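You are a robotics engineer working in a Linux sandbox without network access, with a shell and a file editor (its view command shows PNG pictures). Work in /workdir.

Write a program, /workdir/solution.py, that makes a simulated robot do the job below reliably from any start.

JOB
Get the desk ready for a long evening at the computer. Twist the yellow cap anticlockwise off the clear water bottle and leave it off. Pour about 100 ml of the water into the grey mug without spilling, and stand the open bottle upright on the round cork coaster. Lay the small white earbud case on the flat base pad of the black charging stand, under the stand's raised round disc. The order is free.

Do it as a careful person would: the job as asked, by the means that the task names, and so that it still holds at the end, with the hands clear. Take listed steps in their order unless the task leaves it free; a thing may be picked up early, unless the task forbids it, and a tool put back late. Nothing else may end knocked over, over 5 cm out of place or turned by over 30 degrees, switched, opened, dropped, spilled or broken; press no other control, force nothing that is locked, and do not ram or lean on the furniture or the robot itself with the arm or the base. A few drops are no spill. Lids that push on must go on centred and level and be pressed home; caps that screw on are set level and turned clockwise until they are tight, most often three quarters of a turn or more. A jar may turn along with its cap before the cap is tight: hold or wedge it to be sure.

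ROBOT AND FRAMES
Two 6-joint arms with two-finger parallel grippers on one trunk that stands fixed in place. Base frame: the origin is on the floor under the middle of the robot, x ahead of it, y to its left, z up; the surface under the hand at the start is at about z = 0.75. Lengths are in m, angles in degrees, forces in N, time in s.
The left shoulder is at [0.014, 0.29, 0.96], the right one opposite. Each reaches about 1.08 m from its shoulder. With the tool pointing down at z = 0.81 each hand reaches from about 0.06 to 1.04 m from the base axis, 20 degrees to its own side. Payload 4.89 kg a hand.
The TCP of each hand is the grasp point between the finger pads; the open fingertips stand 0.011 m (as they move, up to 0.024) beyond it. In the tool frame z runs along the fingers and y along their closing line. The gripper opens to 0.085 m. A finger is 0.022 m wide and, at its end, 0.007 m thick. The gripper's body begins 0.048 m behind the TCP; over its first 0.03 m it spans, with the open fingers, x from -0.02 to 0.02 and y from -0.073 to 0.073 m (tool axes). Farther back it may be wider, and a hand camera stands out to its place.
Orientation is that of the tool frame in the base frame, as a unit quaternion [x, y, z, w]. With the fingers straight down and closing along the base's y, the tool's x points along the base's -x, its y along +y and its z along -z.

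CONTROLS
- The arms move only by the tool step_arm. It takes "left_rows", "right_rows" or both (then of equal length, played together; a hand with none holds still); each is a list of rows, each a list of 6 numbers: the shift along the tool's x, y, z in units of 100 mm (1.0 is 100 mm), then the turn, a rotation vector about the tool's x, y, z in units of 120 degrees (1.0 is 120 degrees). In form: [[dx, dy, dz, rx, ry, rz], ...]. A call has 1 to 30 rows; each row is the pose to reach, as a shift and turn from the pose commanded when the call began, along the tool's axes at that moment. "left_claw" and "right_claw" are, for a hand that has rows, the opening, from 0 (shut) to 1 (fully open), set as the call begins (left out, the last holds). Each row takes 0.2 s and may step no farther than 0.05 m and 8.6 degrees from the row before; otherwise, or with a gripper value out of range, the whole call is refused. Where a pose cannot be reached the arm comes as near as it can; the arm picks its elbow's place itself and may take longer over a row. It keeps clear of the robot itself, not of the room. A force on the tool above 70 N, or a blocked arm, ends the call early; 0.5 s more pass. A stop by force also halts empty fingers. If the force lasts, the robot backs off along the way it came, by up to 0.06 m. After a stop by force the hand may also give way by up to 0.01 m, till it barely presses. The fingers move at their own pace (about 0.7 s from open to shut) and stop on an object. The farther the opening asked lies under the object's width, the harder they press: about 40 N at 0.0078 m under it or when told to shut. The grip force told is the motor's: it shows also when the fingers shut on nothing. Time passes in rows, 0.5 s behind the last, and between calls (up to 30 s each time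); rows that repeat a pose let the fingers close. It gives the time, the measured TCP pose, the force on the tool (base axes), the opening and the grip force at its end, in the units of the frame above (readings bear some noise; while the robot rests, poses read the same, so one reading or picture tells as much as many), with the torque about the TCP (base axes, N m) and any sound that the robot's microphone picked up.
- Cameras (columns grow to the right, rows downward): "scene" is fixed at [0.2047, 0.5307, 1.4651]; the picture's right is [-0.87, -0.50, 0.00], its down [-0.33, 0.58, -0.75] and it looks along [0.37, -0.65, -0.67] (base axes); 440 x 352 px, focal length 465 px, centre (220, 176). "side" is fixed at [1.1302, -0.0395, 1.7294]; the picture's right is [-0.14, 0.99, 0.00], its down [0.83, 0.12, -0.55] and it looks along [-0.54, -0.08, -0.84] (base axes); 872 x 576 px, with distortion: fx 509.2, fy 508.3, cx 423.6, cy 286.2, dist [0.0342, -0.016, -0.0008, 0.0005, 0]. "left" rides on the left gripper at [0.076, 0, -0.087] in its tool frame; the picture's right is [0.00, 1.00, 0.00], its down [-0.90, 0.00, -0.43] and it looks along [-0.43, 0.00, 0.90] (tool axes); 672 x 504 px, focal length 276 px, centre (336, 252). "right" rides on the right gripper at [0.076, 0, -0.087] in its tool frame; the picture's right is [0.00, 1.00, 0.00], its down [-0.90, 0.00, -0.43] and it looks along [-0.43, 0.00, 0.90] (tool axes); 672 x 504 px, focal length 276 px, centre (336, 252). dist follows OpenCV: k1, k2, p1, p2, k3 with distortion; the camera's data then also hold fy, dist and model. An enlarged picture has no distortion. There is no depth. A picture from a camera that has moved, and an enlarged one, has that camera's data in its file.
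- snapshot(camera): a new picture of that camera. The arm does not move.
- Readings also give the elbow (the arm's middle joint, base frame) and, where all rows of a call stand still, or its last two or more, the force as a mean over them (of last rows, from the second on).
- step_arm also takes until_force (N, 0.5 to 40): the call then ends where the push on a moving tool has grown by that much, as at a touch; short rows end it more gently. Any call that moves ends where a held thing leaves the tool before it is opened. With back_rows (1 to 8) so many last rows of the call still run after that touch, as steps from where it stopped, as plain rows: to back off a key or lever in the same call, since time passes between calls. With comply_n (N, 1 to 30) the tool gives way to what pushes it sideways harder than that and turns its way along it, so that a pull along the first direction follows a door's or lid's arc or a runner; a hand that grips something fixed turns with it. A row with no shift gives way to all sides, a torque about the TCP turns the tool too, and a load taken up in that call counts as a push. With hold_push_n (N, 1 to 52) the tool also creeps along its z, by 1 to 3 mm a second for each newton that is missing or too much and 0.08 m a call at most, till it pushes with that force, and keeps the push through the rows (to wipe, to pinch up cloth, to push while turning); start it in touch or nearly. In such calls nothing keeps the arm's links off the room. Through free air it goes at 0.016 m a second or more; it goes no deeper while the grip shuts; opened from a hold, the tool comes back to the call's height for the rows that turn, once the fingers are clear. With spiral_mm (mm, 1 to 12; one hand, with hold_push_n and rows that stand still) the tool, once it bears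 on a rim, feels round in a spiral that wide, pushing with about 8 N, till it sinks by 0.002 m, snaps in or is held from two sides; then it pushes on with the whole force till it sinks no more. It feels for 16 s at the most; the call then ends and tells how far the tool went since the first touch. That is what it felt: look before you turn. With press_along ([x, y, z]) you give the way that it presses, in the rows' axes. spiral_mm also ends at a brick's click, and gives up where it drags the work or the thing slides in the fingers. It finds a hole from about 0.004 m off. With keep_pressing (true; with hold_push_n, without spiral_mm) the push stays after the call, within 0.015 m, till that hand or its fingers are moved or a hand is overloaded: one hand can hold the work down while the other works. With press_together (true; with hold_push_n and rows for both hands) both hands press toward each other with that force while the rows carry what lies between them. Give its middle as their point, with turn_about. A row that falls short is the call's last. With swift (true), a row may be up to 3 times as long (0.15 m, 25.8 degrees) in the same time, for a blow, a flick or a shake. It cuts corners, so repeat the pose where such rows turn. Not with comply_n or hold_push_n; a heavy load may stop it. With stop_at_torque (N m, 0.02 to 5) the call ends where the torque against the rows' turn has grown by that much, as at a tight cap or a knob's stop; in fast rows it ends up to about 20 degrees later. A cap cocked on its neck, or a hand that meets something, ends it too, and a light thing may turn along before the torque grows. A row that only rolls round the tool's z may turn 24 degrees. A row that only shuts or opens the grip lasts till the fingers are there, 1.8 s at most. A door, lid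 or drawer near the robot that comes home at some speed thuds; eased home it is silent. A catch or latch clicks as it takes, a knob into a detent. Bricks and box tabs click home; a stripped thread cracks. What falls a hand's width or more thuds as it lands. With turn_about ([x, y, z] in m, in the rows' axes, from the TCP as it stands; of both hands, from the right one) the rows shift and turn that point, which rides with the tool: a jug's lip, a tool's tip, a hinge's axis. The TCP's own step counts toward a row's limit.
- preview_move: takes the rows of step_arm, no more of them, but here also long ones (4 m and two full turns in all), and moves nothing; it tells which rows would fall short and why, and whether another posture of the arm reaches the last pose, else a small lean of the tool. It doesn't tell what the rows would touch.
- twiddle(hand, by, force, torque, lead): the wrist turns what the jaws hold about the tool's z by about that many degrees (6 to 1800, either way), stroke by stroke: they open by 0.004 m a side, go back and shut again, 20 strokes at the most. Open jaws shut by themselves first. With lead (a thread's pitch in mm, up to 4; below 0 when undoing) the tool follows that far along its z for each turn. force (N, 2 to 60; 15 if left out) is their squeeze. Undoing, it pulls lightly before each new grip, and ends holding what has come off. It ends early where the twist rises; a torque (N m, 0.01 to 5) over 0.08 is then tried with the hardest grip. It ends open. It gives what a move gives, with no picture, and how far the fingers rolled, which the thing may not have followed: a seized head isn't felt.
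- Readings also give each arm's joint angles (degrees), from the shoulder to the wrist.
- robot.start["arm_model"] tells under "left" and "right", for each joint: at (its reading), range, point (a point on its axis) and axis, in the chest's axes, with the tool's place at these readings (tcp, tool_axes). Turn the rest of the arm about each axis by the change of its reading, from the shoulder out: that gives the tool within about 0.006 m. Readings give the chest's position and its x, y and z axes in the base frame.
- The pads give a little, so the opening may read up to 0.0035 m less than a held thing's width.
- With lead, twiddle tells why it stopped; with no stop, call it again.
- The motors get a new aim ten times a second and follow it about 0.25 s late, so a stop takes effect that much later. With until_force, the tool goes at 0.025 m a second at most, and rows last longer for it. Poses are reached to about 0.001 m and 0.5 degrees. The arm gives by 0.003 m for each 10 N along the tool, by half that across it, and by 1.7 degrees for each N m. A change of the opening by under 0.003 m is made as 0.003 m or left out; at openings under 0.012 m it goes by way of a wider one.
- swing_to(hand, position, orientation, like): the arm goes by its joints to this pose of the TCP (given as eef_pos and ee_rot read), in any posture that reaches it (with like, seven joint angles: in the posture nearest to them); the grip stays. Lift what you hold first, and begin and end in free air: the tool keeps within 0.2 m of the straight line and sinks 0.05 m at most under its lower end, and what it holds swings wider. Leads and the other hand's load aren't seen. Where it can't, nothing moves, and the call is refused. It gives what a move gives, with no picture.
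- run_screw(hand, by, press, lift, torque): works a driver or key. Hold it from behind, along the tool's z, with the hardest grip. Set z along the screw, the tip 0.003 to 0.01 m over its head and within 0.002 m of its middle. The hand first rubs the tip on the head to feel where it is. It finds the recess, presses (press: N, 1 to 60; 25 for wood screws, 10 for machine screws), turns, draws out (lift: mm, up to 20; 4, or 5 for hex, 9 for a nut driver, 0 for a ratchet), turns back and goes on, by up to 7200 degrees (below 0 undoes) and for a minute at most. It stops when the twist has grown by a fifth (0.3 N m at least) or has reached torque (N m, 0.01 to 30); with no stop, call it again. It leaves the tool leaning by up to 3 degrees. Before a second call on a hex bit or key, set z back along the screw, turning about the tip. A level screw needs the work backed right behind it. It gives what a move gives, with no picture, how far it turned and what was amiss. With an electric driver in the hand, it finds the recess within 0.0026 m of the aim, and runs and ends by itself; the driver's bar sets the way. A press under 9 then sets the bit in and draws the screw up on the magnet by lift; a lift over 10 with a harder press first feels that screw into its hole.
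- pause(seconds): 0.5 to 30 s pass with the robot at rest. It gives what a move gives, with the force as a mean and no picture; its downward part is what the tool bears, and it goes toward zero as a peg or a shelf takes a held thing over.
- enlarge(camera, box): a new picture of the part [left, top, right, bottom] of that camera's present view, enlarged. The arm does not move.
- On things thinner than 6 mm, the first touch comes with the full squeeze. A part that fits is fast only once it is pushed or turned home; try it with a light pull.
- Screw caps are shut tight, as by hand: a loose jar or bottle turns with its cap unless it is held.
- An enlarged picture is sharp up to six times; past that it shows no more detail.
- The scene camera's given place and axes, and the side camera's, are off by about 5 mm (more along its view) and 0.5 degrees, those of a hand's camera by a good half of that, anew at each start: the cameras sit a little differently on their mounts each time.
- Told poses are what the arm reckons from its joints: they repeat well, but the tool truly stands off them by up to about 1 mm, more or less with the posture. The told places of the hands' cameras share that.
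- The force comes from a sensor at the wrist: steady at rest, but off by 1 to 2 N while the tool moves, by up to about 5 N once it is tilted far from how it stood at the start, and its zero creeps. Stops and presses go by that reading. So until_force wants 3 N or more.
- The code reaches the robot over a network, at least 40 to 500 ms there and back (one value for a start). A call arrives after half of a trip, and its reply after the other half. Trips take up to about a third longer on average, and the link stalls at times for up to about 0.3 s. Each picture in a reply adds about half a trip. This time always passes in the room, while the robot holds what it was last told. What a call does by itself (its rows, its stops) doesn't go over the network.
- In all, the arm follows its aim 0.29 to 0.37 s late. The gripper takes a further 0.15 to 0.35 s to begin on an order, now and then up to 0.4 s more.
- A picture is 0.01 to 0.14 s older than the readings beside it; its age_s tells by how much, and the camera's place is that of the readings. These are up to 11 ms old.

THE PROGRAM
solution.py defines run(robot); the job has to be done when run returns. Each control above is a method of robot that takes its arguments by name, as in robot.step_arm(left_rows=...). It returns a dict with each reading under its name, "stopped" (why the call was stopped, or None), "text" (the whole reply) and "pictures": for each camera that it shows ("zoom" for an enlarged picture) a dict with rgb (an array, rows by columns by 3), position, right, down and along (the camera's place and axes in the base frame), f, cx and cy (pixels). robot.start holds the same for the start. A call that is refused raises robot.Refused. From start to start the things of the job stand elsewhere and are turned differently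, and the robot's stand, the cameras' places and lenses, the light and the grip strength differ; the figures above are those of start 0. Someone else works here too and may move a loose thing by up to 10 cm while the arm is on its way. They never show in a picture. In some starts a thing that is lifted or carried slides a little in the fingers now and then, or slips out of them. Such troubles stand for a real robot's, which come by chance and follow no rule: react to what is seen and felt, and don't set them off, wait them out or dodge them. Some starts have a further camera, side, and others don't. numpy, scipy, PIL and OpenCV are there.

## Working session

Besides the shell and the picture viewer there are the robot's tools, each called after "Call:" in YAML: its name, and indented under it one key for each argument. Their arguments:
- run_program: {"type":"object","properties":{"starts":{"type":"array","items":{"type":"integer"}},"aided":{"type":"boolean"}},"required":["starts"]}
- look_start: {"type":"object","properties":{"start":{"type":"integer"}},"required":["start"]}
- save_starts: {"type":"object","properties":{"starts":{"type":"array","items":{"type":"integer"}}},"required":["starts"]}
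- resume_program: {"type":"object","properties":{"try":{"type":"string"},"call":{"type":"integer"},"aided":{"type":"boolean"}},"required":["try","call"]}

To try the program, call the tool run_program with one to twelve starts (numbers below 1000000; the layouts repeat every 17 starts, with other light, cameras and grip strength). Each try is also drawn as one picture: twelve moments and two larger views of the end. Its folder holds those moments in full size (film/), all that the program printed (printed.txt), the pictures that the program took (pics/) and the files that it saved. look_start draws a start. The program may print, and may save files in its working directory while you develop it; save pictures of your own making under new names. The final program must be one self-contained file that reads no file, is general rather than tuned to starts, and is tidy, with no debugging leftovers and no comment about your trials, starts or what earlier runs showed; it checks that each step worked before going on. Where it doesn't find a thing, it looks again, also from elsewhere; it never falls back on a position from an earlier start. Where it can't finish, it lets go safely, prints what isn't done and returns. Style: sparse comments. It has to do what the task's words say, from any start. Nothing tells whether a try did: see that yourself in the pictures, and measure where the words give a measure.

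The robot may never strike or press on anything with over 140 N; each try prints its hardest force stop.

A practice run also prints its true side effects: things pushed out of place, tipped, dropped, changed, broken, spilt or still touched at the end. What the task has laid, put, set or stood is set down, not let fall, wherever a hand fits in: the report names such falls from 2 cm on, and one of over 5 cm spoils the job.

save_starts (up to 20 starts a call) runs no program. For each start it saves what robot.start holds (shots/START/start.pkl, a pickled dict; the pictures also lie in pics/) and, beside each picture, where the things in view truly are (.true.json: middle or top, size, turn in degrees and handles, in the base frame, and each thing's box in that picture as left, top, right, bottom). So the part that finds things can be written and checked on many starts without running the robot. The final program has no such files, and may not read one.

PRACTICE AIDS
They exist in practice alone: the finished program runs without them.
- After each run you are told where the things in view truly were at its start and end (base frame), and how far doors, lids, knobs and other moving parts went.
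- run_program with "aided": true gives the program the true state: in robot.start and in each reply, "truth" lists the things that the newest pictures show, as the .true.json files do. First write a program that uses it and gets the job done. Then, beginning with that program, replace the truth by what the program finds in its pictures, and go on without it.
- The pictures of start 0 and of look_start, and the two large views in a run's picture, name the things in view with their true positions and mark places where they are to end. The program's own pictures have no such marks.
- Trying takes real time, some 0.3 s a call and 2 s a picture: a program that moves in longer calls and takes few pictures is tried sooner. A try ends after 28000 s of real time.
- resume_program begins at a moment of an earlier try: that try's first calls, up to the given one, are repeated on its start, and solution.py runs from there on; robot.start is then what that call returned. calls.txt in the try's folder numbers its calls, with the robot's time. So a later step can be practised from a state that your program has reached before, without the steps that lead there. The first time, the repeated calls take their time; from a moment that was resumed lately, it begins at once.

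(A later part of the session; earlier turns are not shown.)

Call:
run_program:
  starts: [68,75,82]

```text
start 68: the program ran to its end; ended at 40 s after 18 calls; force stops 0; side effects: none; picture: runs/019_start68/film.png
truly, at the start (base frame, m): water bottle middle [0.492, -0.046, 0.856], turned -132.0 degrees; mug middle [0.587, -0.364, 0.797], turned 90.0 degrees; coaster top [0.504, 0.116, 0.756], turned 124.0 degrees; earbud case middle [0.627, -0.252, 0.758], turned -160.0 degrees; charging stand base pad top [0.947, -0.074, 0.767], turned -79.0 degrees; lid middle [0.492, -0.046, 0.96], turned -132.0 degrees; paint brush middle [0.717, -0.515, 0.758], turned -99.0 degrees; second control key middle [0.798, -0.459, 0.776], slid to -0.0 (shut 0.0, open 0.004); menu key middle [0.799, -0.436, 0.776], slid to -0.0 (shut 0.0, open 0.004); function key middle [0.8, -0.412, 0.776], slid to -0.0 (shut 0.0, open 0.004); red usb stick middle [0.715, -0.376, 0.754], turned 45.0 degrees; second shift key middle [0.817, -0.446, 0.776], slid to -0.0 (shut 0.0, open 0.004); second alt key middle [0.801, -0.388, 0.776], slid to -0.0 (shut 0.0, open 0.004); primary mouse button middle [0.879, -0.547, 0.821], slid to -0.0 (shut 0.0, open 0.001); slash key middle [0.819, -0.41, 0.776], slid to -0.0 (shut 0.0, open 0.004); full-stop key middle [0.82, -0.391, 0.776], slid to -0.0 (shut 0.0, open 0.004)
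truly, at the end (base frame, m): water bottle middle [0.492, -0.046, 0.856], turned -132.0 degrees; mug middle [0.587, -0.364, 0.797], turned 90.0 degrees; coaster top [0.504, 0.116, 0.756], turned 124.0 degrees; earbud case middle [0.627, -0.252, 0.758], turned -160.0 degrees; charging stand base pad top [0.947, -0.074, 0.767], turned -79.0 degrees; earbud case lid middle [0.627, -0.252, 0.771], turned to -0.0 degrees (shut 0.0, open 105.0); lid middle [0.492, -0.046, 0.96], turned -132.0 degrees; pen middle [0.683, -0.15, 0.755], turned -88.0 degrees; alt key middle [0.807, -0.245, 0.776], slid to -0.0 (shut 0.0, open 0.004); system key middle [0.808, -0.222, 0.776], slid to -0.0 (shut 0.0, open 0.004); control key middle [0.809, -0.198, 0.776], slid to -0.0 (shut 0.0, open 0.004); long watch strap middle [0.727, -0.15, 0.752], turned to 0.8 degrees (shut -20.0, open 75.0); space bar middle [0.804, -0.317, 0.776], slid to -0.0 (shut 0.0, open 0.004); letter x key middle [0.825, -0.258, 0.776], slid to -0.0 (shut 0.0, open 0.004); letter z key middle [0.826, -0.239, 0.776], slid to -0.0 (shut 0.0, open 0.004); letter c key middle [0.824, -0.277, 0.776], slid to -0.0 (shut 0.0, open 0.004)
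truly, parts that move: second control key slides from 0 (shut) to 4 (open) mm: -0 at the start, -0 to -0 on the way, -0 at the end; menu key slides from 0 (shut) to 4 (open) mm: -0 at the start, -0 to -0 on the way, -0 at the end; function key slides from 0 (shut) to 4 (open) mm: -0 at the start, -0 to -0 on the way, -0 at the end; second shift key slides from 0 (shut) to 4 (open) mm: -0 at the start, -0 to -0 on the way, -0 at the end; second alt key slides from 0 (shut) to 4 (open) mm: -0 at the start, -0 to -0 on the way, -0 at the end; primary mouse button slides from 0 (shut) to 1 (open) mm: -0 at the start, -0 to -0 on the way, -0 at the end; slash key slides from 0 (shut) to 4 (open) mm: -0 at the start, -0 to -0 on the way, -0 at the end; full-stop key slides from 0 (shut) to 4 (open) mm: -0 at the start, -0 to -0 on the way, -0 at the end
stop case 0.001865093199250488

start 75: the program ran to its end; ended at 67 s after 33 calls; force stops 0; side effects: none; picture: runs/019_start75/film.png
truly, at the start (base frame, m): water bottle middle [0.487, 0.171, 0.856], turned 1.0 degrees; mug middle [0.509, 0.033, 0.797], turned 116.0 degrees; coaster top [0.593, 0.262, 0.756], turned -87.0 degrees; earbud case middle [0.525, -0.1, 0.758], turned -11.0 degrees; charging stand base pad top [0.947, -0.024, 0.767], turned -79.0 degrees; lid middle [0.487, 0.171, 0.96], turned 1.0 degrees; yellow pencil middle [0.742, 0.448, 0.828], turned -86.0 degrees; desk lamp middle [0.646, 0.542, 0.955], turned 85.0 degrees; blue pencil middle [0.729, 0.449, 0.819], turned -86.0 degrees; pen pot middle [0.728, 0.435, 0.799], turned -90.0 degrees; coaster middle [0.593, 0.262, 0.753], turned -87.0 degrees; desk lamp plug middle [0.735, 0.626, 0.9], turned -11.0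 degrees; earbud case lid middle [0.525, -0.1, 0.771], turned to -0.0 degrees (shut 0.0, open 105.0); blue phone middle [0.722, 0.155, 0.754], turned 11.0 degrees
truly, at the end (base frame, m): water bottle middle [0.487, 0.171, 0.856], turned 1.0 degrees; mug middle [0.509, 0.033, 0.797], turned 116.0 degrees; coaster top [0.593, 0.262, 0.756], turned -87.0 degrees; earbud case middle [0.529, -0.075, 0.758], turned -11.0 degrees; charging stand base pad top [0.947, -0.024, 0.767], turned -79.0 degrees; lid middle [0.487, 0.171, 0.96], turned 1.0 degrees; earbud case lid middle [0.529, -0.075, 0.771], turned to -0.0 degrees (shut 0.0, open 105.0); pen middle [0.683, -0.1, 0.755], turned -88.0 degrees; smart watch middle [0.725, -0.035, 0.755], turned 2.0 degrees; long watch strap middle [0.727, -0.1, 0.752], turned to 0.8 degrees (shut -20.0, open 75.0); buckle watch strap middle [0.723, 0.018, 0.752], turned to 0.9 degrees (shut -20.0, open 75.0); control key middle [0.809, -0.148, 0.776], slid to -0.0 (shut 0.0, open 0.004); system key middle [0.808, -0.172, 0.776], slid to -0.0 (shut 0.0, open 0.004); alt key middle [0.807, -0.195, 0.776], slid to -0.0 (shut 0.0, open 0.004); shift key middle [0.827, -0.158, 0.776], slid to -0.0 (shut 0.0, open 0.004); blue phone middle [0.722, 0.155, 0.754], turned 11.0 degrees
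truly, parts that move: earbud case lid turns from 0 (shut) to 105 (open) degrees: -0 at the start, -0 to 58.7 on the way, -0 at the end; alt key slides from 0 (shut) to 4 (open) mm: -0 at the start, -0 to -0 on the way, -0 at the end; space bar slides from 0 (shut) to 4 (open) mm: -0 at the start, -0 to -0 on the way, -0 at the end; monitor turns from -4 (shut) to 20 (open) degrees: -0 at the start, -0 to -0 on the way, -0 at the end; system key slides from 0 (shut) to 4 (open) mm: -0 at the start, -0 to -0 on the way, -0 at the end; letter c key slides from 0 (shut) to 4 (open) mm: -0 at the start, -0 to -0 on the way, -0 at the end; letter x key slides from 0 (shut) to 4 (open) mm: -0 at the start, -0 to -0 on the way, -0 at the end; letter v key slides from 0 (shut) to 4 (open) mm: -0 at the start, -0 to -0 on the way, -0 at the end
79 [(1, np.float64(0.0153), 0.058)]
stop case -0.003625497739411492

start 82: the program ran to its end; ended at 170 s after 89 calls; force stops 0; side effects: none; picture: runs/019_start82/film.png
truly, at the start (base frame, m): water bottle middle [0.61, 0.027, 0.856], turned -115.0 degrees; mug middle [0.453, -0.263, 0.797], turned 98.0 degrees; coaster top [0.485, 0.192, 0.756], turned 154.0 degrees; earbud case middle [0.614, -0.415, 0.758], turned 166.0 degrees; charging stand base pad top [0.947, -0.074, 0.767], turned -79.0 degrees; lid middle [0.61, 0.027, 0.96], turned -115.0 degrees; earbud case lid middle [0.614, -0.415, 0.771], turned to -0.0 degrees (shut 0.0, open 105.0); space bar middle [0.804, -0.317, 0.776], slid to -0.0 (shut 0.0, open 0.004); red usb stick middle [0.715, -0.376, 0.754], turned 45.0 degrees; alt key middle [0.807, -0.245, 0.776], slid to -0.0 (shut 0.0, open 0.004); system key middle [0.808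, -0.222, 0.776], slid to -0.0 (shut 0.0, open 0.004); letter v key middle [0.824, -0.296, 0.776], slid to -0.0 (shut 0.0, open 0.004); letter c key middle [0.824, -0.277, 0.776], slid to -0.0 (shut 0.0, open 0.004); letter b key middle [0.823, -0.315, 0.776], slid to -0.0 (shut 0.0, open 0.004); letter x key middle [0.825, -0.258, 0.776], slid to -0.0 (shut 0.0, open 0.004); letter n key middle [0.822, -0.334, 0.776], slid to -0.0 (shut 0.0, open 0.004)
truly, at the end (base frame, m): water bottle middle [0.61, 0.027, 0.856], turned -115.0 degrees; mug middle [0.453, -0.263, 0.797], turned 98.0 degrees; coaster top [0.485, 0.192, 0.756], turned 154.0 degrees; earbud case middle [0.604, -0.438, 0.758], turned 167.0 degrees; charging stand base pad top [0.947, -0.074, 0.767], turned -79.0 degrees; earbud case lid middle [0.604, -0.438, 0.771], turned to 0.2 degrees (shut 0.0, open 105.0); paint brush middle [0.717, -0.515, 0.758], turned -99.0 degrees; red usb stick middle [0.715, -0.376, 0.754], turned 45.0 degrees; second control key middle [0.798, -0.459, 0.776], slid to -0.0 (shut 0.0, open 0.004); menu key middle [0.799, -0.436, 0.776], slid to -0.0 (shut 0.0, open 0.004); function key middle [0.8, -0.412, 0.776], slid to -0.0 (shut 0.0, open 0.004); second alt key middle [0.801, -0.388, 0.776], slid to -0.0 (shut 0.0, open 0.004); second shift key middle [0.817, -0.446, 0.776], slid to -0.0 (shut 0.0, open 0.004); slash key middle [0.819, -0.41, 0.776], slid to -0.0 (shut 0.0, open 0.004); full-stop key middle [0.82, -0.391, 0.776], slid to -0.0 (shut 0.0, open 0.004); comma key middle [0.82, -0.372, 0.776], slid to -0.0 (shut 0.0, open 0.004)
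truly, parts that move: earbud case lid turns from 0 (shut) to 105 (open) degrees: -0 at the start, -0 to 59.5 on the way, 0.2 at the end; space bar slides from 0 (shut) to 4 (open) mm: -0 at the start, -0 to -0 on the way, -0 at the end; alt key slides from 0 (shut) to 4 (open) mm: -0 at the start, -0 to -0 on the way, -0 at the end; system key slides from 0 (shut) to 4 (open) mm: -0 at the start, -0 to -0 on the way, -0 at the end; letter v key slides from 0 (shut) to 4 (open) mm: -0 at the start, -0 to -0 on the way, -0 at the end; letter c key slides from 0 (shut) to 4 (open) mm: -0 at the start, -0 to -0 on the way, -0 at the end; letter b key slides from 0 (shut) to 4 (open) mm: -0 at the start, -0 to -0 on the way, -0 at the end; letter x key slides from 0 (shut) to 4 (open) mm: -0 at the start, -0 to -0 on the way, -0 at the end
76 [(1, np.float64(0.0459), 0.058), (-1, np.float64(0.0156), 0.058)]
76 [(-1, np.float64(0.0441), 0.058), (1, np.float64(0.0155), 0.058)]
77 [(0, np.float64(0.0455), 0.058), (1, np.float64(0.0451), 0.058), (-1, np.float64(0.0153), 0.058)]
case
```

```bash
cd /workdir && cat dev/build.py && wc -l dev/*.py && cat dev/p0_base.py
```

```text
import sys,re
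parts=sys.argv[2:] or ['p3_job']
final=sys.argv[1]=='final'
names=['p0_base']+([] if final else ['dbg'])+['p1_vision','p2_motion']+parts
s=''.join(open(f'/workdir/dev/{n}.py').read() for n in names)
if final: s=''.join(l for l in s.splitlines(True) if not l.rstrip().endswith('# dbg'))
open('/workdir/solution.py','w').write(s)
compile(s,'solution.py','exec'); print(len(s.splitlines()),'lines')
    8 dev/build.py
  143 dev/core0.py
    6 dev/dbg.py
   20 dev/e1.py
   34 dev/e10.py
   33 dev/e2.py
   35 dev/e3.py
   35 dev/e4.py
   28 dev/e5.py
   24 dev/e6.py
   26 dev/e7.py
    7 dev/e8.py
   25 dev/e9.py
   93 dev/p0_base.py
  448 dev/p1_vision.py
  273 dev/p2_motion.py
  655 dev/p3_job.py
 1893 total
"""Open the water bottle, pour 100 ml into the mug, stand the bottle on the coaster
and lay the earbud case on the charging stand.

The left hand holds the bottle. The right hand does the rest, and its camera does the looking.
"""
import math
from contextlib import suppress
from itertools import product, zip_longest

import cv2
import numpy as np
from scipy.optimize import least_squares
from scipy.spatial.distance import cdist
from scipy.spatial.transform import Rotation

DESK = 0.75
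UP = np.array([0.0, 0.0, 1.0])

# Sizes of the things; heights count from their feet.
BOTTLE_R, BOTTLE_H, NECK_R, RING_H = 0.032, 0.213, 0.012, 0.2005
CAP_R, CAP_H, CAP_TOP = 0.016, 0.013, 0.216
MUG_R, MUG_H, MUG_FLOOR, MUG_BORE = 0.039, 0.095, 0.006, (0.0335, 0.0355)
COASTER_R, COASTER_H = 0.05, 0.006
CASE_L, CASE_W, CASE_H = 0.058, 0.044, 0.026
PAD_H = 0.017
# The stand's frame: origin in the middle of the pad, x towards the stem.
PUCK, PUCK_R = np.array([0.013, -0.0415, 0.0826]), 0.014
DISC, DISC_R = np.array([0.004, 0.029, 0.1133]), 0.030


class Stuck(Exception):
    pass


# ---------------------------------------------------------------- geometry

def unit(v):
    return np.asarray(v, float) / np.linalg.norm(v)


def heading(deg):
    a = np.radians(deg)
    return np.stack([np.cos(a), np.sin(a), 0 * a], -1)


def bearing(v):
    return math.degrees(math.atan2(v[1], v[0]))


def wrap(deg, period=360):
    return (deg + period / 2) % period - period / 2


def spin(deg):
    return np.column_stack([heading(deg), heading(deg + 90), UP])


def at(xy, height=0.0):
    return np.array([xy[0], xy[1], DESK + height])


def apart(a, b):
    return math.hypot(a[0] - b[0], a[1] - b[1])


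def aim(yaw, dip, roll=0.0):
    """Tool axes with the fingers along yaw, dip degrees below level; at roll 0 the camera is on top."""
    z = heading(yaw) * math.cos(math.radians(dip)) - UP * math.sin(math.radians(dip))
    y = heading(yaw - 90)
    return np.column_stack([np.cross(y, z), y, z]) @ spin(roll)


def down(yaw):
    return aim(yaw, 90, 180)


def rounded(length, width, corner, n):
    """Points and outward normals round a rectangle with round corners."""
    a = np.linspace(0, 90, 8)
    signs = ((1, 1), (-1, 1), (-1, -1), (1, -1))
    line = np.vstack([heading(a + 90 * k) * corner + [sx * (length / 2 - corner), sy * (width / 2 - corner), 0]
                      for k, (sx, sy) in enumerate(signs)])
    normal = np.vstack([heading(a + 90 * k) for k in range(4)])
    line, normal = np.vstack([line, line[:1]]), np.vstack([normal, normal[:1]])
    s = np.r_[0, np.cumsum(np.linalg.norm(np.diff(line, axis=0), axis=1) + 1e-9)]
    t = np.linspace(0, s[-1], n, endpoint=False)
    return tuple(np.column_stack([np.interp(t, s, c) for c in part.T]) for part in (line, normal))


def circle(radius, n):
    normal = heading(np.arange(n) * 360 / n)
    return normal * radius, normal
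```

```bash
cd /workdir && cat dev/p3_job.py | head -420
```

```text
# ---------------------------------------------------------------- looking

RIGHT_REST = np.array([0.45, -0.42, 1.2, 0, 90, 180])
# Before and after the left wrist is turned over.
LEFT_REST = {1: np.array([0.33, 0.42, 1.25, -180, 90, 0]), -1: np.array([0.52, 0.38, 1.29, -10, 0, 0])}
SURVEY = [(0.52, -0.42, 1.2, -15), (0.72, -0.22, 1.15, 10), (0.68, -0.12, 1.18, 120), (0.56, 0.13, 1.17, 25),
          (0.52, -0.14, 1.2, 0)]
# height looked at, distance, half the width in view, and slants of the view to try
SIGHTS = {'bottle': (CAP_TOP, 0.22, 0.05, (8, 20, 35, 48)), 'mug': (MUG_H, 0.29, 0.085, (10, 20, 30)),
          'coaster': (0, 0.38, 0.085, (10, 25, 35, 45, 52)), 'case': (CASE_H, 0.34, 0.07, (8, 18, 30)),
          'stand': (0.06, 0.4, 0.1, (42, 48))}


class Eye:
    """The right hand's camera."""

    def __init__(self, robot, desk, arm):
        self.robot, self.desk, self.arm = robot, desk, arm
        self.mount = self.tint = None
        self.views, self.last, self.look, self.capped = [], None, None, True

    def snapshot(self):
        return self.robot.snapshot(camera='right')['pictures']['right']

    def survey(self):
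        pictures = []
        wobble = np.random.uniform(-1, 1, 4) * [0.03, 0.05, 0.02, 15] * bool(self.views)
        for x, y, z, yaw in SURVEY + wobble:
            pose = np.array([x, y, z, yaw, 90, 180])
            if self.arm.route(pose) is not None:
                self.arm.travel(pose, step=0.045)
                pictures.append(self.snapshot())
        if not pictures:
            raise Stuck('the desk could not be looked over')
        if self.mount is None:
            self.mount, self.tint = calibrate(pictures + [self.robot.start['pictures']['right']]), desk_tint(pictures)
            log('mount', self.mount, self.tint)  # dbg
        self.views = [View(p, self.mount, self.tint) for p in pictures]

    def zoom(self, point, half):
        """An enlarged view round a point; None if the point is out of the picture."""
        x, y, z = (point - self.arm.position - self.arm.axes @ EYE) @ self.arm.axes @ EYE_AXES
        middle = np.array([x, y]) / max(z, 0.01) * FOCAL + np.array(FRAME) / 2
        if (middle < 10).any() or (middle > np.array(FRAME) - 10).any():
            return None
        size = np.array([4 / 3, 1]) * half * FOCAL / z
        box = np.r_[np.maximum(middle - size, 0), np.minimum(middle + size, FRAME)]
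        picture = self.robot.enlarge(camera='right', box=[int(v) for v in box])['pictures']['zoom']
        self.last = View(picture, self.mount, self.tint)
        return self.last

    def viewpoint(self, name, near, slants=None, towards=None, avoid=()):
        """A pose within reach from which the camera has a free view of a place; None if there is none."""
        height, distance, half, usual = SIGHTS[name]
        point, arm = at(near, height), self.arm
        radial = arm.radial(point)
        towards = radial if towards is None else towards
        blockers = [b for b in (*avoid, arm.other.bodies([arm.other.pose])) if b is not None]
        for farther, slant, turn in product((1, 1.25, 1.55), slants or usual, (0, 25, -25, 50, -50, 80, -80)):
            yaw, dip = radial + wrap(towards + turn - radial), min(90, 130 - slant)
            eye = point - farther * distance * aim(yaw, 90 - slant)[:, 2]
            pose = np.r_[eye - aim(yaw, dip, 180) @ EYE, yaw, dip, 180]
            sight = np.c_[np.linspace(eye, point, 12), np.linspace(0, 0.4 * half, 12)][:-3]
            free = min(self.desk.room(sight, (name, 'top', 'clutter', 'coaster')).min(),
                       *(between(sight, b).min() for b in blockers), 1)
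            if free > 0 and arm.room([pose], avoid=avoid)[0] > 0.03 and arm.route(pose) is not None:
                return pose
        return None

    def go(self, name, near, slants=None, avoid=()):
        pose = self.viewpoint(name, near, slants, avoid=avoid)
        if pose is not None:
            self.arm.travel(pose, step=0.045)
        return pose is not None

    def looks(self, name):
        """The forms in which a thing may show."""
        return {'bottle': ('bottle' if self.capped else 'neck',), 'case': STANCES, 'stand': ('puck',)}.get(name, (name,))

    def glance(self, name, near):
        """Measures a thing from where the camera is."""
        height, _, half, _ = SIGHTS[name]
        view = self.zoom(at(near, height), half)
        for look in () if view is None else self.looks(name):
            place = measure_stand(view, near) if name == 'stand' else measure(view, look, near, half)
            if place is not None:
                log('glance', name, near[:2], place, look)  # dbg
                self.look = look
                return place
        log('glance', name, near[:2], None)  # dbg
        return None

    def guesses(self, name):
        near = self.desk.places.get(name)
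        if near is not None:
            yield near, None
            view = View(self.snapshot(), self.mount, self.tint)
            yield from ((place[1:], None) for look in self.looks(name) for place in spot(view, look, near)[:2])
            yield near, (25, 35, 45)
        for fresh in (near is not None, True):
            if fresh:
                self.survey()
            ranked = zip_longest(*(candidates(self.views, look)[:3] for look in self.looks(name)))
            yield from ((place, None) for places in ranked for place in places if place is not None)

    def find(self, name):
        """Looks closely at a thing, searching farther afield when it isn't where it was."""
        for guess, slants in self.guesses(name):
            for _ in range(2):
                if not self.go(name, guess, slants):
                    break
                guess, before = self.glance(name, guess), guess
                if guess is None:
                    break
                if apart(guess, before) < (0.06 if name == 'stand' else 0.025):
                    self.desk.places[name] = guess
                    if name == 'mug':
                        self.desk.handle = handle_bearing([self.last], guess)
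                    return guess
        self.desk.places.pop(name, None)
        raise Stuck(f'the {name} was not found')


# ---------------------------------------------------------------- the job

WANTED_ML, ENOUGH_ML = 100, 88
GRIP_H, BOTTLE_GRIP, MOST_SLIDE = 0.09, 0.061, 0.008
CAP_GRIP_H, CASE_GRIP_H, CASE_DIP = CAP_H + 0.013, 0.0255, 50
CASE_LOAD = np.array([(0, y, 0.013, 0.018) for y in (-0.012, 0.012)])
# A case that has slid may hang open from its lid.
SAGGING_LOAD = np.vstack([CASE_LOAD, CASE_LOAD + [0.016, 0, 0.019, 0]])
CAP_LOAD = np.array([(0, 0, 0.016, 0.017)])
# What the bottle can hold at a tilt, and where its lip then goes: over the rim, and short of the mug's middle.
HOLDS_TILT, HOLDS_ML = zip((45, 482), (55, 478), (65, 467), (70, 449), (74, 424), (78, 379), (82, 304), (90, 126),
                           (94, 51), (98, 10), (104, 0))
LIP_TILT, LIP_OVER, LIP_SHORT = zip((0, 0.15, 0.1), (25, 0.135, 0.045), (45, 0.09, 0.012), (60, 0.058, 0.009),
                                    (70, 0.042, 0.009), (80, 0.03, 0.009), (90, 0.024, 0.009), (104, 0.022, 0.009))


def pour_pose(mug, yaw, side, lift, tilt):
    ahead = side * heading(yaw - 90)
    over = np.interp(tilt, LIP_TILT, LIP_OVER) + lift * np.interp(tilt, [0, 16, 25, 70], [0, 1, 1, 0])
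    lip = at(mug, MUG_H + over) - np.interp(tilt, LIP_TILT, LIP_SHORT) * ahead
    axes = aim(yaw, 0, side * tilt)
    return np.r_[lip - axes @ [BOTTLE_H - GRIP_H, side * NECK_R, 0], yaw, 0, side * tilt]


def side_approach(place, height, yaw):
    """The left hand's way to a bottle: above and behind it, behind it, round it."""
    grasp = np.r_[at(place, height + GRIP_H), yaw, 0, 0]
    behind = shifted(grasp, 0.02 * UP - 0.042 * heading(yaw))
    return [shifted(behind, 0.16 * UP), behind, grasp]


class Job:
    def __init__(self, robot):
        self.robot, self.desk = robot, Desk()
        self.left, self.right = Arm(robot, self.desk, 'left'), Arm(robot, self.desk, 'right')
        self.left.other, self.right.other = self.right, self.left
        self.eye = Eye(robot, self.desk, self.right)
        self.troubles = (Stuck, robot.Refused)
        self.poured = 0.0
        self.pouring = self.label = None

    def look_round(self):
        desk, eye, arm = self.desk, self.eye, self.left
        arm.move(np.r_[arm.pose[:2], LEFT_REST[1][2:]], 0.04)
        arm.travel(LEFT_REST[1], step=0.045)
        eye.survey()
        clutter, desk.front = clutter_map(eye.views)
        desk.set_clutter(clutter)
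        for name in ('bottle', 'mug', 'coaster', 'case'):
            for place in candidates(eye.views, name)[:1]:
                desk.places[name] = place[:3]
                desk.claim(name)
        log('survey', desk.front, desk.places)  # dbg
        for name in ('stand', 'coaster'):
            with suppress(Stuck):
                self.find(name)

    def find(self, name):
        first = name not in self.desk.places
        place = self.eye.find(name)
        if first or name == 'case':
            self.desk.claim(name)
        return place

    def rest_right(self):
        self.right.travel(RIGHT_REST, step=0.045)

    def put_down(self, pose, name):
        """Lowers what the right hand holds from just over the pose till it touches, and opens."""
        arm = self.right
        if not arm.feel(shifted(pose, -0.008 * UP)):
            log('no touch')  # dbg
        log('put', name, arm.position - pose[:3], arm.force, arm.width)  # dbg
        arm.move(shifted(arm.pose, 0.0005 * UP))
        arm.grip(arm.width + 0.02)
        arm.load = NO_LOAD
        self.desk.places[name] = np.r_[pose[:2], pose[3] + 90]

    def put_aside(self, name, height, dip):
        """Lays what the right hand holds on a free spot of the desk."""
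        arm = self.right
        for place in self.desk.free_spots(arm.position, (('bottle', 0.08), ('mug', 0.1), ('coaster', 0.09),
                                                         ('case', 0.11)))[:120]:
            end = np.r_[at(place, height), arm.radial(place), dip, 180]
            above = shifted(end, 0.035 * UP)
            if arm.room([end], ('top',), arm.width + 0.02, NO_LOAD)[0] > 0.015 and arm.route(above) is not None:
                arm.travel(above)
                self.put_down(end, name)
                return arm.move(shifted(end, 0.1 * UP))
        raise Stuck(f'there is no free spot for the {name}')

    # The water

    def best_side(self, place, height):
        """The roomiest way for the left hand to a bottle standing at the place."""
        arm, options = self.left, []
        for yaw in range(-100, 70, 5):
            stages = side_approach(place, height, yaw)
            room = arm.room([stages[0]] + line(stages, 0.045), ('bottle', 'arm'), OPEN, NO_LOAD).min()
            options.append((min(room, 0.03) - 1e-4 * abs(yaw - arm.radial(place) - 10), room, stages))
        _, room, stages = max(options, key=lambda option: option[0])
        log('side', room, stages[-1])  # dbg
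        if room < 0.003:
            raise Stuck('the left hand has no room there')
        return stages

    def turn_left_wrist_over(self):
        """With the wrist turned over, a level hand can work close to the desk."""
        arm = self.left
        for height in (1.3, 1.25, 1.34):
            if arm.flip > 0:
                arm.travel(np.array([0.36, 0.06, height, -110, 0, 0]), step=0.045)
                with suppress(self.robot.Refused):
                    arm.swing(np.array([0.526, 0.06, height, -70, 0, 0]), -1)
        if arm.flip > 0:
            raise Stuck('the left wrist could not be turned over')

    def holds_bottle(self):
        return len(self.left.load) > 0 and abs(self.left.width - BOTTLE_GRIP) < 0.006

    def see_label(self):
        arm = self.left
        return label_edge(View(self.robot.snapshot(camera='left')['pictures']['left']), arm.position, arm.axes)

    def slide(self):
        """How far the bottle has moved in the fingers since it was gripped."""
        label = self.see_label()
        slide = 0 if label is None or self.label is None else abs(self.label - label)
        self.left.load = bottle_spheres(GRIP_H + slide)
        return slide

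    def take_bottle(self):
        arm, eye = self.left, self.eye
        for _ in range(4):
            bottle = self.find('bottle')
            self.rest_right()
            self.turn_left_wrist_over()
            raised = 'coaster' in self.desk.places and apart(bottle, self.desk.places['coaster']) < COASTER_R
            stages = self.best_side(bottle, COASTER_H * raised)
            arm.grip(OPEN)
            arm.travel(stages[0])
            if not eye.go('bottle', bottle, (20, 30, 40), [arm.bodies([stages[0]] + line(stages, 0.045))]):
                raise Stuck('the bottle cannot be watched')
            for k, stage in enumerate(stages):
                if k and (arm.feel(stage, 5, 0.005) if k == 2 else arm.move(stage)):
                    break
                seen = eye.glance('bottle', bottle)
                if seen is None or apart(seen, bottle) > 0.008:
                    break
            else:
                if abs(arm.grip(0) - BOTTLE_GRIP) < 0.006:
                    arm.load, self.label = bottle_spheres(GRIP_H), self.see_label()
                    return
                arm.grip(OPEN)
            arm.follow(line([arm.pose] + stages[:k][::-1]))
            self.rest_right()
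            arm.travel(LEFT_REST[-1])
        raise Stuck('the bottle could not be gripped')

    def twist_cap_off(self, bottle):
        arm = self.right
        pose = np.r_[at(bottle, CAP_TOP - CAP_H + CAP_GRIP_H), arm.radial(bottle) - 60, 90, 180]
        if arm.solve(shifted(pose, 0.05 * UP + 0.01 * heading(arm.radial(bottle)))) is None:
            self.rest_right()
            self.stand_aside(at(bottle) - 0.2 * heading(arm.radial(bottle)))
            raise Stuck('the cap was out of reach')
        arm.grip(0.052)
        arm.travel(shifted(pose, 0.05 * UP))
        if not arm.feel(pose, 6, 0.005):
            for _ in range(3):
                reply = arm.note(self.robot.twiddle(hand='right', by=-900, force=30, torque=2, lead=-3))
                log(reply['stopped'], reply['text'][-250:], arm.angles, arm.width)  # dbg
                if 'come off' in reply['text']:
                    break
            arm.pose = np.r_[arm.position, arm.angles[0] - arm.angles[6], 90, 180]
            if abs(arm.width - 2 * CAP_R) < 0.004:
                arm.grip(0)
                if not arm.feel(shifted(arm.pose, 0.025 * UP), 10, 0.005):
                    arm.load, self.eye.capped = CAP_LOAD, False
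                    return self.put_aside('cap', CAP_GRIP_H, 90)
        arm.grip(0.052)
        arm.move(shifted(arm.pose, 0.05 * UP))

    def uncap(self):
        for tries_left in (3, 2, 1, 0):
            self.right.grip(OPEN)
            bottle = self.find('bottle')
            self.eye.capped = cap_is_on(self.eye.last, bottle)
            if not self.eye.capped:
                return
            if tries_left:
                self.twist_cap_off(bottle)
        raise Stuck('the cap did not come off')

    def plan_pour(self, mug):
        """Chooses from where to pour, and from where the camera sees into the mug meanwhile."""
        arm, options, plans = self.left, [], []
        for yaw, side, lift in product(range(-110, 40, 6), (1, -1), (0, 0.035)):
            poses = [pour_pose(mug, yaw, side, lift, tilt) for tilt in range(0, 105, 8)]
            room = arm.room(poses, ('arm',))
            cost = 1e-4 * abs(yaw - arm.radial(mug)) + 0.1 * lift + 0.002 * (side < 0)
            if room.min() > 0.004:
                options.append((room.min() + np.minimum(room, 0.03).mean() - cost, (mug, yaw, side, lift), poses))
        for score, pouring, poses in sorted(options, key=lambda option: -option[0]):
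            way = arm.route(poses[0], margin=0.012)
            here, arm.pose = arm.pose, poses[0]
            watch = way and self.eye.viewpoint('mug', mug, (28,), pouring[1] + 90 * pouring[2], [arm.bodies(poses)])
            arm.pose = here
            if watch is not None:
                far = np.linalg.norm(watch[:3] - at(mug, MUG_H))
                plans.append((score - 0.15 * max(corner[2] for corner in way) - 0.1 * far, pouring, watch))
            if len(plans) == 16:
                break
        if not plans:
            raise Stuck('there is no room to pour')
        log('pour plan', max(plans, key=lambda plan: plan[0]))  # dbg
        return max(plans, key=lambda plan: plan[0])[1:]

    def tilt(self, goal, turn):
        arm = self.left
        now = abs(arm.pose[5])
        tilts = np.linspace(now, goal, math.ceil(abs(goal - now) / turn) + 1)[1:]
        arm.follow([pour_pose(*self.pouring, tilt) for tilt in tilts])

    def read_mug(self, mug):
        """Updates what has been poured; false if the mug or its water isn't seen as expected."""
        seen = self.eye.glance('mug', mug)
        if seen is None or apart(seen, mug) > 0.006:
            return False
        water = water_in(self.eye.last, seen)
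        log('water', self.left.tilted(), water, self.left.pose[5])  # dbg
        if water is not None:
            self.poured = water
        return water is not None

    def lift_bottle(self):
        if self.desk.places.pop('bottle', None) is not None:
            self.left.move(shifted(self.left.pose, 0.03 * UP), 0.007)

    def carry(self, goal):
        self.lift_bottle()
        self.left.travel(goal, margin=0.012, step=0.02)
        if not self.holds_bottle():
            raise Stuck('the bottle slipped')

    def carry_over(self, end):
        self.carry(shifted(end, (0.025 + self.slide()) * UP))

    def pour(self):
        """Pours in steps, reading the mug after each. Ends early if the bottle has to be gripped anew."""
        arm = self.left
        for _ in range(3):
            mug = self.find('mug')
            self.rest_right()
            self.lift_bottle()
            self.pouring, watch = self.plan_pour(mug)
            self.carry(pour_pose(*self.pouring, 0))
            self.right.travel(watch, step=0.045)
            tilt = HOLDS_TILT[0]
            while self.slide() < MOST_SLIDE and self.read_mug(mug):
                if self.poured > WANTED_ML - 6 or tilt >= HOLDS_TILT[-1]:
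                    break
                if arm.pose[5]:
                    more = 35 if self.poured < 4 else 0.7 * (WANTED_ML - self.poured)
                    tilt = arm.tilted()
                    holds = np.interp(tilt, HOLDS_TILT, HOLDS_ML) - more
                    tilt = max(np.interp(holds, HOLDS_ML[::-1], HOLDS_TILT[::-1]), tilt + 0.2)
                self.tilt(tilt, 2 if arm.pose[5] else 4)
                arm.rest(3)
            self.tilt(0, 5)
            if (self.read_mug(mug) and self.poured > ENOUGH_ML) or self.slide() >= MOST_SLIDE:
                return
        raise Stuck(f'the mug holds about {self.poured:.0f} ml')

    def stand_bottle(self):
        coaster = self.desk.places['coaster'] if 'coaster' in self.desk.places else self.find('coaster')
        for _ in range(4):
            end = self.best_side(coaster, COASTER_H)[-1]
            self.rest_right()
            self.carry_over(end)
            coaster = self.find('coaster')
            if apart(coaster, end) < 0.006:
                self.rest_right()
                return self.lower_bottle(end)
        raise Stuck('the coaster was not under the bottle')

    def stand_aside(self, near):
        """Stands the bottle on a free spot of the desk."""
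        self.lift_bottle()
        for place in self.desk.free_spots(near)[:60:3]:
            try:
                end = self.best_side(place, 0)[-1]
            except Stuck:
                continue
            self.carry_over(end)
```

```bash
cd /workdir && sed -n 420,660p dev/p3_job.py
```

```text
            self.carry_over(end)
            return self.lower_bottle(end)
        raise Stuck('there is no free spot for the bottle')

    def lower_bottle(self, end):
        self.left.feel(shifted(end, -0.012 * UP))
        log('stood', self.left.position - end[:3], self.left.force)  # dbg
        self.release_bottle()

    def release_bottle(self):
        arm = self.left
        arm.grip(OPEN)
        arm.load = NO_LOAD
        self.desk.places['bottle'] = np.r_[arm.pose[:2], 0]
        above, behind, _ = side_approach(arm.pose, arm.pose[2] - DESK - GRIP_H, arm.pose[3])
        arm.move(behind, 0.01)
        arm.move(above)
        arm.travel(LEFT_REST[-1])

    def bottle_on_coaster(self):
        bottle, coaster = self.find('bottle'), self.find('coaster')
        log('bottle on coaster', bottle, coaster)  # dbg
        return apart(bottle, coaster) < 0.014

    def serve_water(self):
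        for tries_left in (3, 2, 1, 0):
            if not self.holds_bottle():
                if self.poured > ENOUGH_ML and self.bottle_on_coaster():
                    return
                if not tries_left:
                    raise Stuck('the bottle kept sliding or did not stay on the coaster')
                self.find('mug')
                self.take_bottle()
            if self.poured <= ENOUGH_ML:
                if 'bottle' in self.desk.places:
                    self.uncap()
                self.pour()
            self.stand_bottle()

    # The earbud case

    def case_grasp(self, case, dip, sides):
        """The roomiest grasp as (room, pose, opening); sides are turns from closing along the case's length."""
        arm, options = self.right, []
        for side in sides:
            turn = wrap(case[2] + 90 + side - arm.radial(case))
            opening = (CASE_W if side % 180 else CASE_L) + 0.016
            pose = np.r_[at(case, CASE_GRIP_H), arm.radial(case) + turn, dip, 180]
            pose[:3] -= heading(pose[3]) * (0.003 if dip < 90 else 0)
            if abs(turn) < (150 if dip == 90 else 110):
                room = arm.room(line([shifted(pose, 0.1 * UP), pose]), ('top', 'case'), opening, NO_LOAD).min()
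                options.append((min(room, 0.02) - abs(turn) * 1e-5, pose, opening))
        return max(options, key=lambda option: option[0], default=(-1, None, None))

    def pick_case(self, pose, opening):
        """True once the case is in the hand."""
        arm, case = self.right, self.desk.places['case']
        arm.grip(opening)
        arm.travel(shifted(pose, 0.1 * UP))
        for height in (0.035, 0):
            view = self.eye.zoom(at(case, CASE_H), 0.06)
            if view is None or not case_shows(view, case, self.eye.look):
                log('case not there')  # dbg
                break
            if height:
                arm.move(shifted(pose, height * UP))
                continue
            if arm.feel(pose, 6, 0.005) and arm.position[2] > pose[2] + 0.004:
                break
            if abs(arm.grip(0) - (opening - 0.018)) < 0.005:
                arm.load = CASE_LOAD
                log('case held', arm.width)  # dbg
                arm.move(shifted(pose, 0.02 * UP), 0.01)
                del self.desk.places['case']
                return True
            log('case width', arm.width)  # dbg
            arm.grip(opening)
        arm.move(shifted(pose, 0.1 * UP))
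        return False

    def move_case_clear(self, case):
        """Lifts the case from above to a spot where it can be taken aslant."""
        arm = self.right
        room, pose, opening = self.case_grasp(case, 90, (0, 90, 180, 270))
        log('upright grasp', room, pose, opening)  # dbg
        if room < -0.004:
            raise Stuck('there is no room for the fingers round the case')
        ends = []
        for spot_ in self.desk.free_spots(case)[:150:3]:
            for turn in (0, 40, -40):
                place = np.r_[spot_[:2], arm.radial(spot_) + turn + 90]
                end = np.r_[at(place, CASE_GRIP_H), pose[3] + wrap(place[2] - case[2], 180), 90, 180]
                room = min(self.case_grasp(place, CASE_DIP, (0, 180))[0],
                           arm.room([end], ('top', 'case'), opening)[0])
                ends.append((min(room, 0.018) - 0.02 * apart(place, case), end))
        if not ends:
            raise Stuck('there is no free spot for the case')
        end = max(ends, key=lambda option: option[0])[1]
        if self.pick_case(pose, opening):
            arm.travel(shifted(end, 0.025 * UP), margin=0.012, step=0.025)
            self.put_down(end, 'case')
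            arm.move(shifted(end, 0.1 * UP))

    def case_on_pad(self):
        stand = self.find('stand')
        case = case_at_stand(self.eye.last, stand)
        log('on pad', case, stand)  # dbg
        return case is not None and apart(case, stand) < 0.015

    def way_to_pad(self):
        """The right hand's poses in front of the stand, over the pad and on it."""
        arm, stand, options = self.right, self.desk.places['stand'], []
        for turn in (0, 10, -10, 20, -20):
            ahead = heading(stand[2] + turn)
            end = np.r_[at(stand, PAD_H + CASE_GRIP_H) - 0.003 * ahead, stand[2] + turn, CASE_DIP, 180]
            way = [shifted(end, 0.012 * UP - 0.09 * ahead), shifted(end, 0.012 * UP), end]
            room = arm.room(way, ('stand',), OPEN).min()
            if room > 0.008 and arm.route(way[0], margin=0.012) is not None:
                options.append((min(room, 0.014) - 2e-4 * abs(turn), way))
        if not options:
            raise Stuck('there is no room in front of the stand')
        return max(options, key=lambda option: option[0])[1]

    def tip_case_over(self, case):
        """Takes a case that stands on its edge from above and sets it down leaning, so that it settles lid up."""
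        lid = lid_side(self.eye.last, case)
        room, pose, opening = self.case_grasp(case, 90, (0, 180))
        log('tip over', lid, room, pose)  # dbg
        if room < -0.004:
            raise Stuck('there is no room for the fingers round the case')
        if self.pick_case(pose, opening):
            self.put_aside('case', CASE_GRIP_H, 135 if abs(wrap(lid - pose[3])) > 90 else 45)

    def take_case(self):
        """Ends with the case held aslant, lid up. One that lies on its lid is first stood on its edge."""
        for _ in range(8):
            case = self.find('case')
            room, pose, opening = self.case_grasp(case, CASE_DIP, (0, 180))
            log('slanted grasp', room, pose)  # dbg
            if self.eye.look == 'case on edge':
                self.tip_case_over(case)
            elif room < 0.005:
                self.move_case_clear(case)
            elif self.pick_case(pose, opening):
                if not lid_is_down(self.eye.last, at(case), case[2]):
                    return
                self.put_aside('case', CASE_GRIP_H, 135)
        raise Stuck('the case could not be picked up')

    def lay_case(self):
        arm = self.right
        self.find('mug')
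        if self.case_on_pad():
            return
        self.take_case()
        before, over, end = self.way_to_pad()
        arm.travel(before, margin=0.012, step=0.025)
        foot = arm.position + 0.003 * heading(before[3]) - CASE_GRIP_H * UP
        view = self.eye.zoom(foot + CASE_H / 2 * UP, 0.05)
        if view is None or lid_is_down(view, foot, before[3] + 90) is not False:
            arm.move(shifted(before, 0.04 * UP))
            arm.load = SAGGING_LOAD
            raise Stuck('the case slid in the fingers')
        try:
            if arm.feel(over, 6, 0.005):
                raise Stuck('something is in the way of the pad')
            self.put_down(end, 'case')
            arm.move(over, 0.006)
        finally:
            arm.move(before, 0.012)
        arm.move(shifted(before, 0.1 * UP - 0.03 * heading(before[3])))
        if not self.case_on_pad():
            raise Stuck('the case is not on the pad')

    # When something goes wrong

    def free_right_hand(self):
        arm = self.right
        name, height = ('cap', CAP_GRIP_H) if arm.load is CAP_LOAD else ('case', CASE_GRIP_H)
        arm.rest(1)
        if len(arm.load) and arm.width > 0.01:
            self.put_aside(name, height, arm.pose[4])
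        elif len(arm.load):
            arm.load = NO_LOAD
            arm.move(shifted(arm.pose, 0.05 * UP))
            self.desk.places[name] = np.r_[arm.position[:2], 0]
        self.rest_right()
        arm.grip(OPEN)

    def steady_left_hand(self):
        if self.left.pose[5]:
            self.tilt(0, 5)
        if len(self.left.load) and not self.holds_bottle():
            self.release_bottle()

    def free_left_hand(self):
        if self.holds_bottle() and 'bottle' in self.desk.places:
            self.release_bottle()
        elif self.holds_bottle():
            self.stand_aside(self.left.position)

    def recover(self, *steps):
        for step in steps:
            with suppress(*self.troubles):
                step()

    def attempt(self, step):
        """Tries a step a few times; returns why it failed, or None."""
        reason = None
        for _ in range(6):
            try:
                return step()
            except self.troubles as trouble:
                log('trouble', trouble)  # dbg
                reason = str(trouble)
                self.recover(self.steady_left_hand, self.free_right_hand)
        self.recover(self.free_left_hand)
        return reason


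def run(robot):
    job = Job(robot)
    reason = job.attempt(job.look_round)
    if reason:
        print('Nothing is done:', reason)
        return
    job.attempt(job.serve_water)
    case = job.attempt(job.lay_case)
    # Once more, as the bottle or the coaster may have been moved meanwhile.
    water = job.attempt(job.serve_water)
    job.recover(job.free_right_hand)
    if water:
        print('Not done: opening the bottle, pouring and standing it on the coaster;', water)
    if case:
        print('Not done: laying the earbud case on the stand;', case)
    print(f'The mug holds about {job.poured:.0f} ml.')
```

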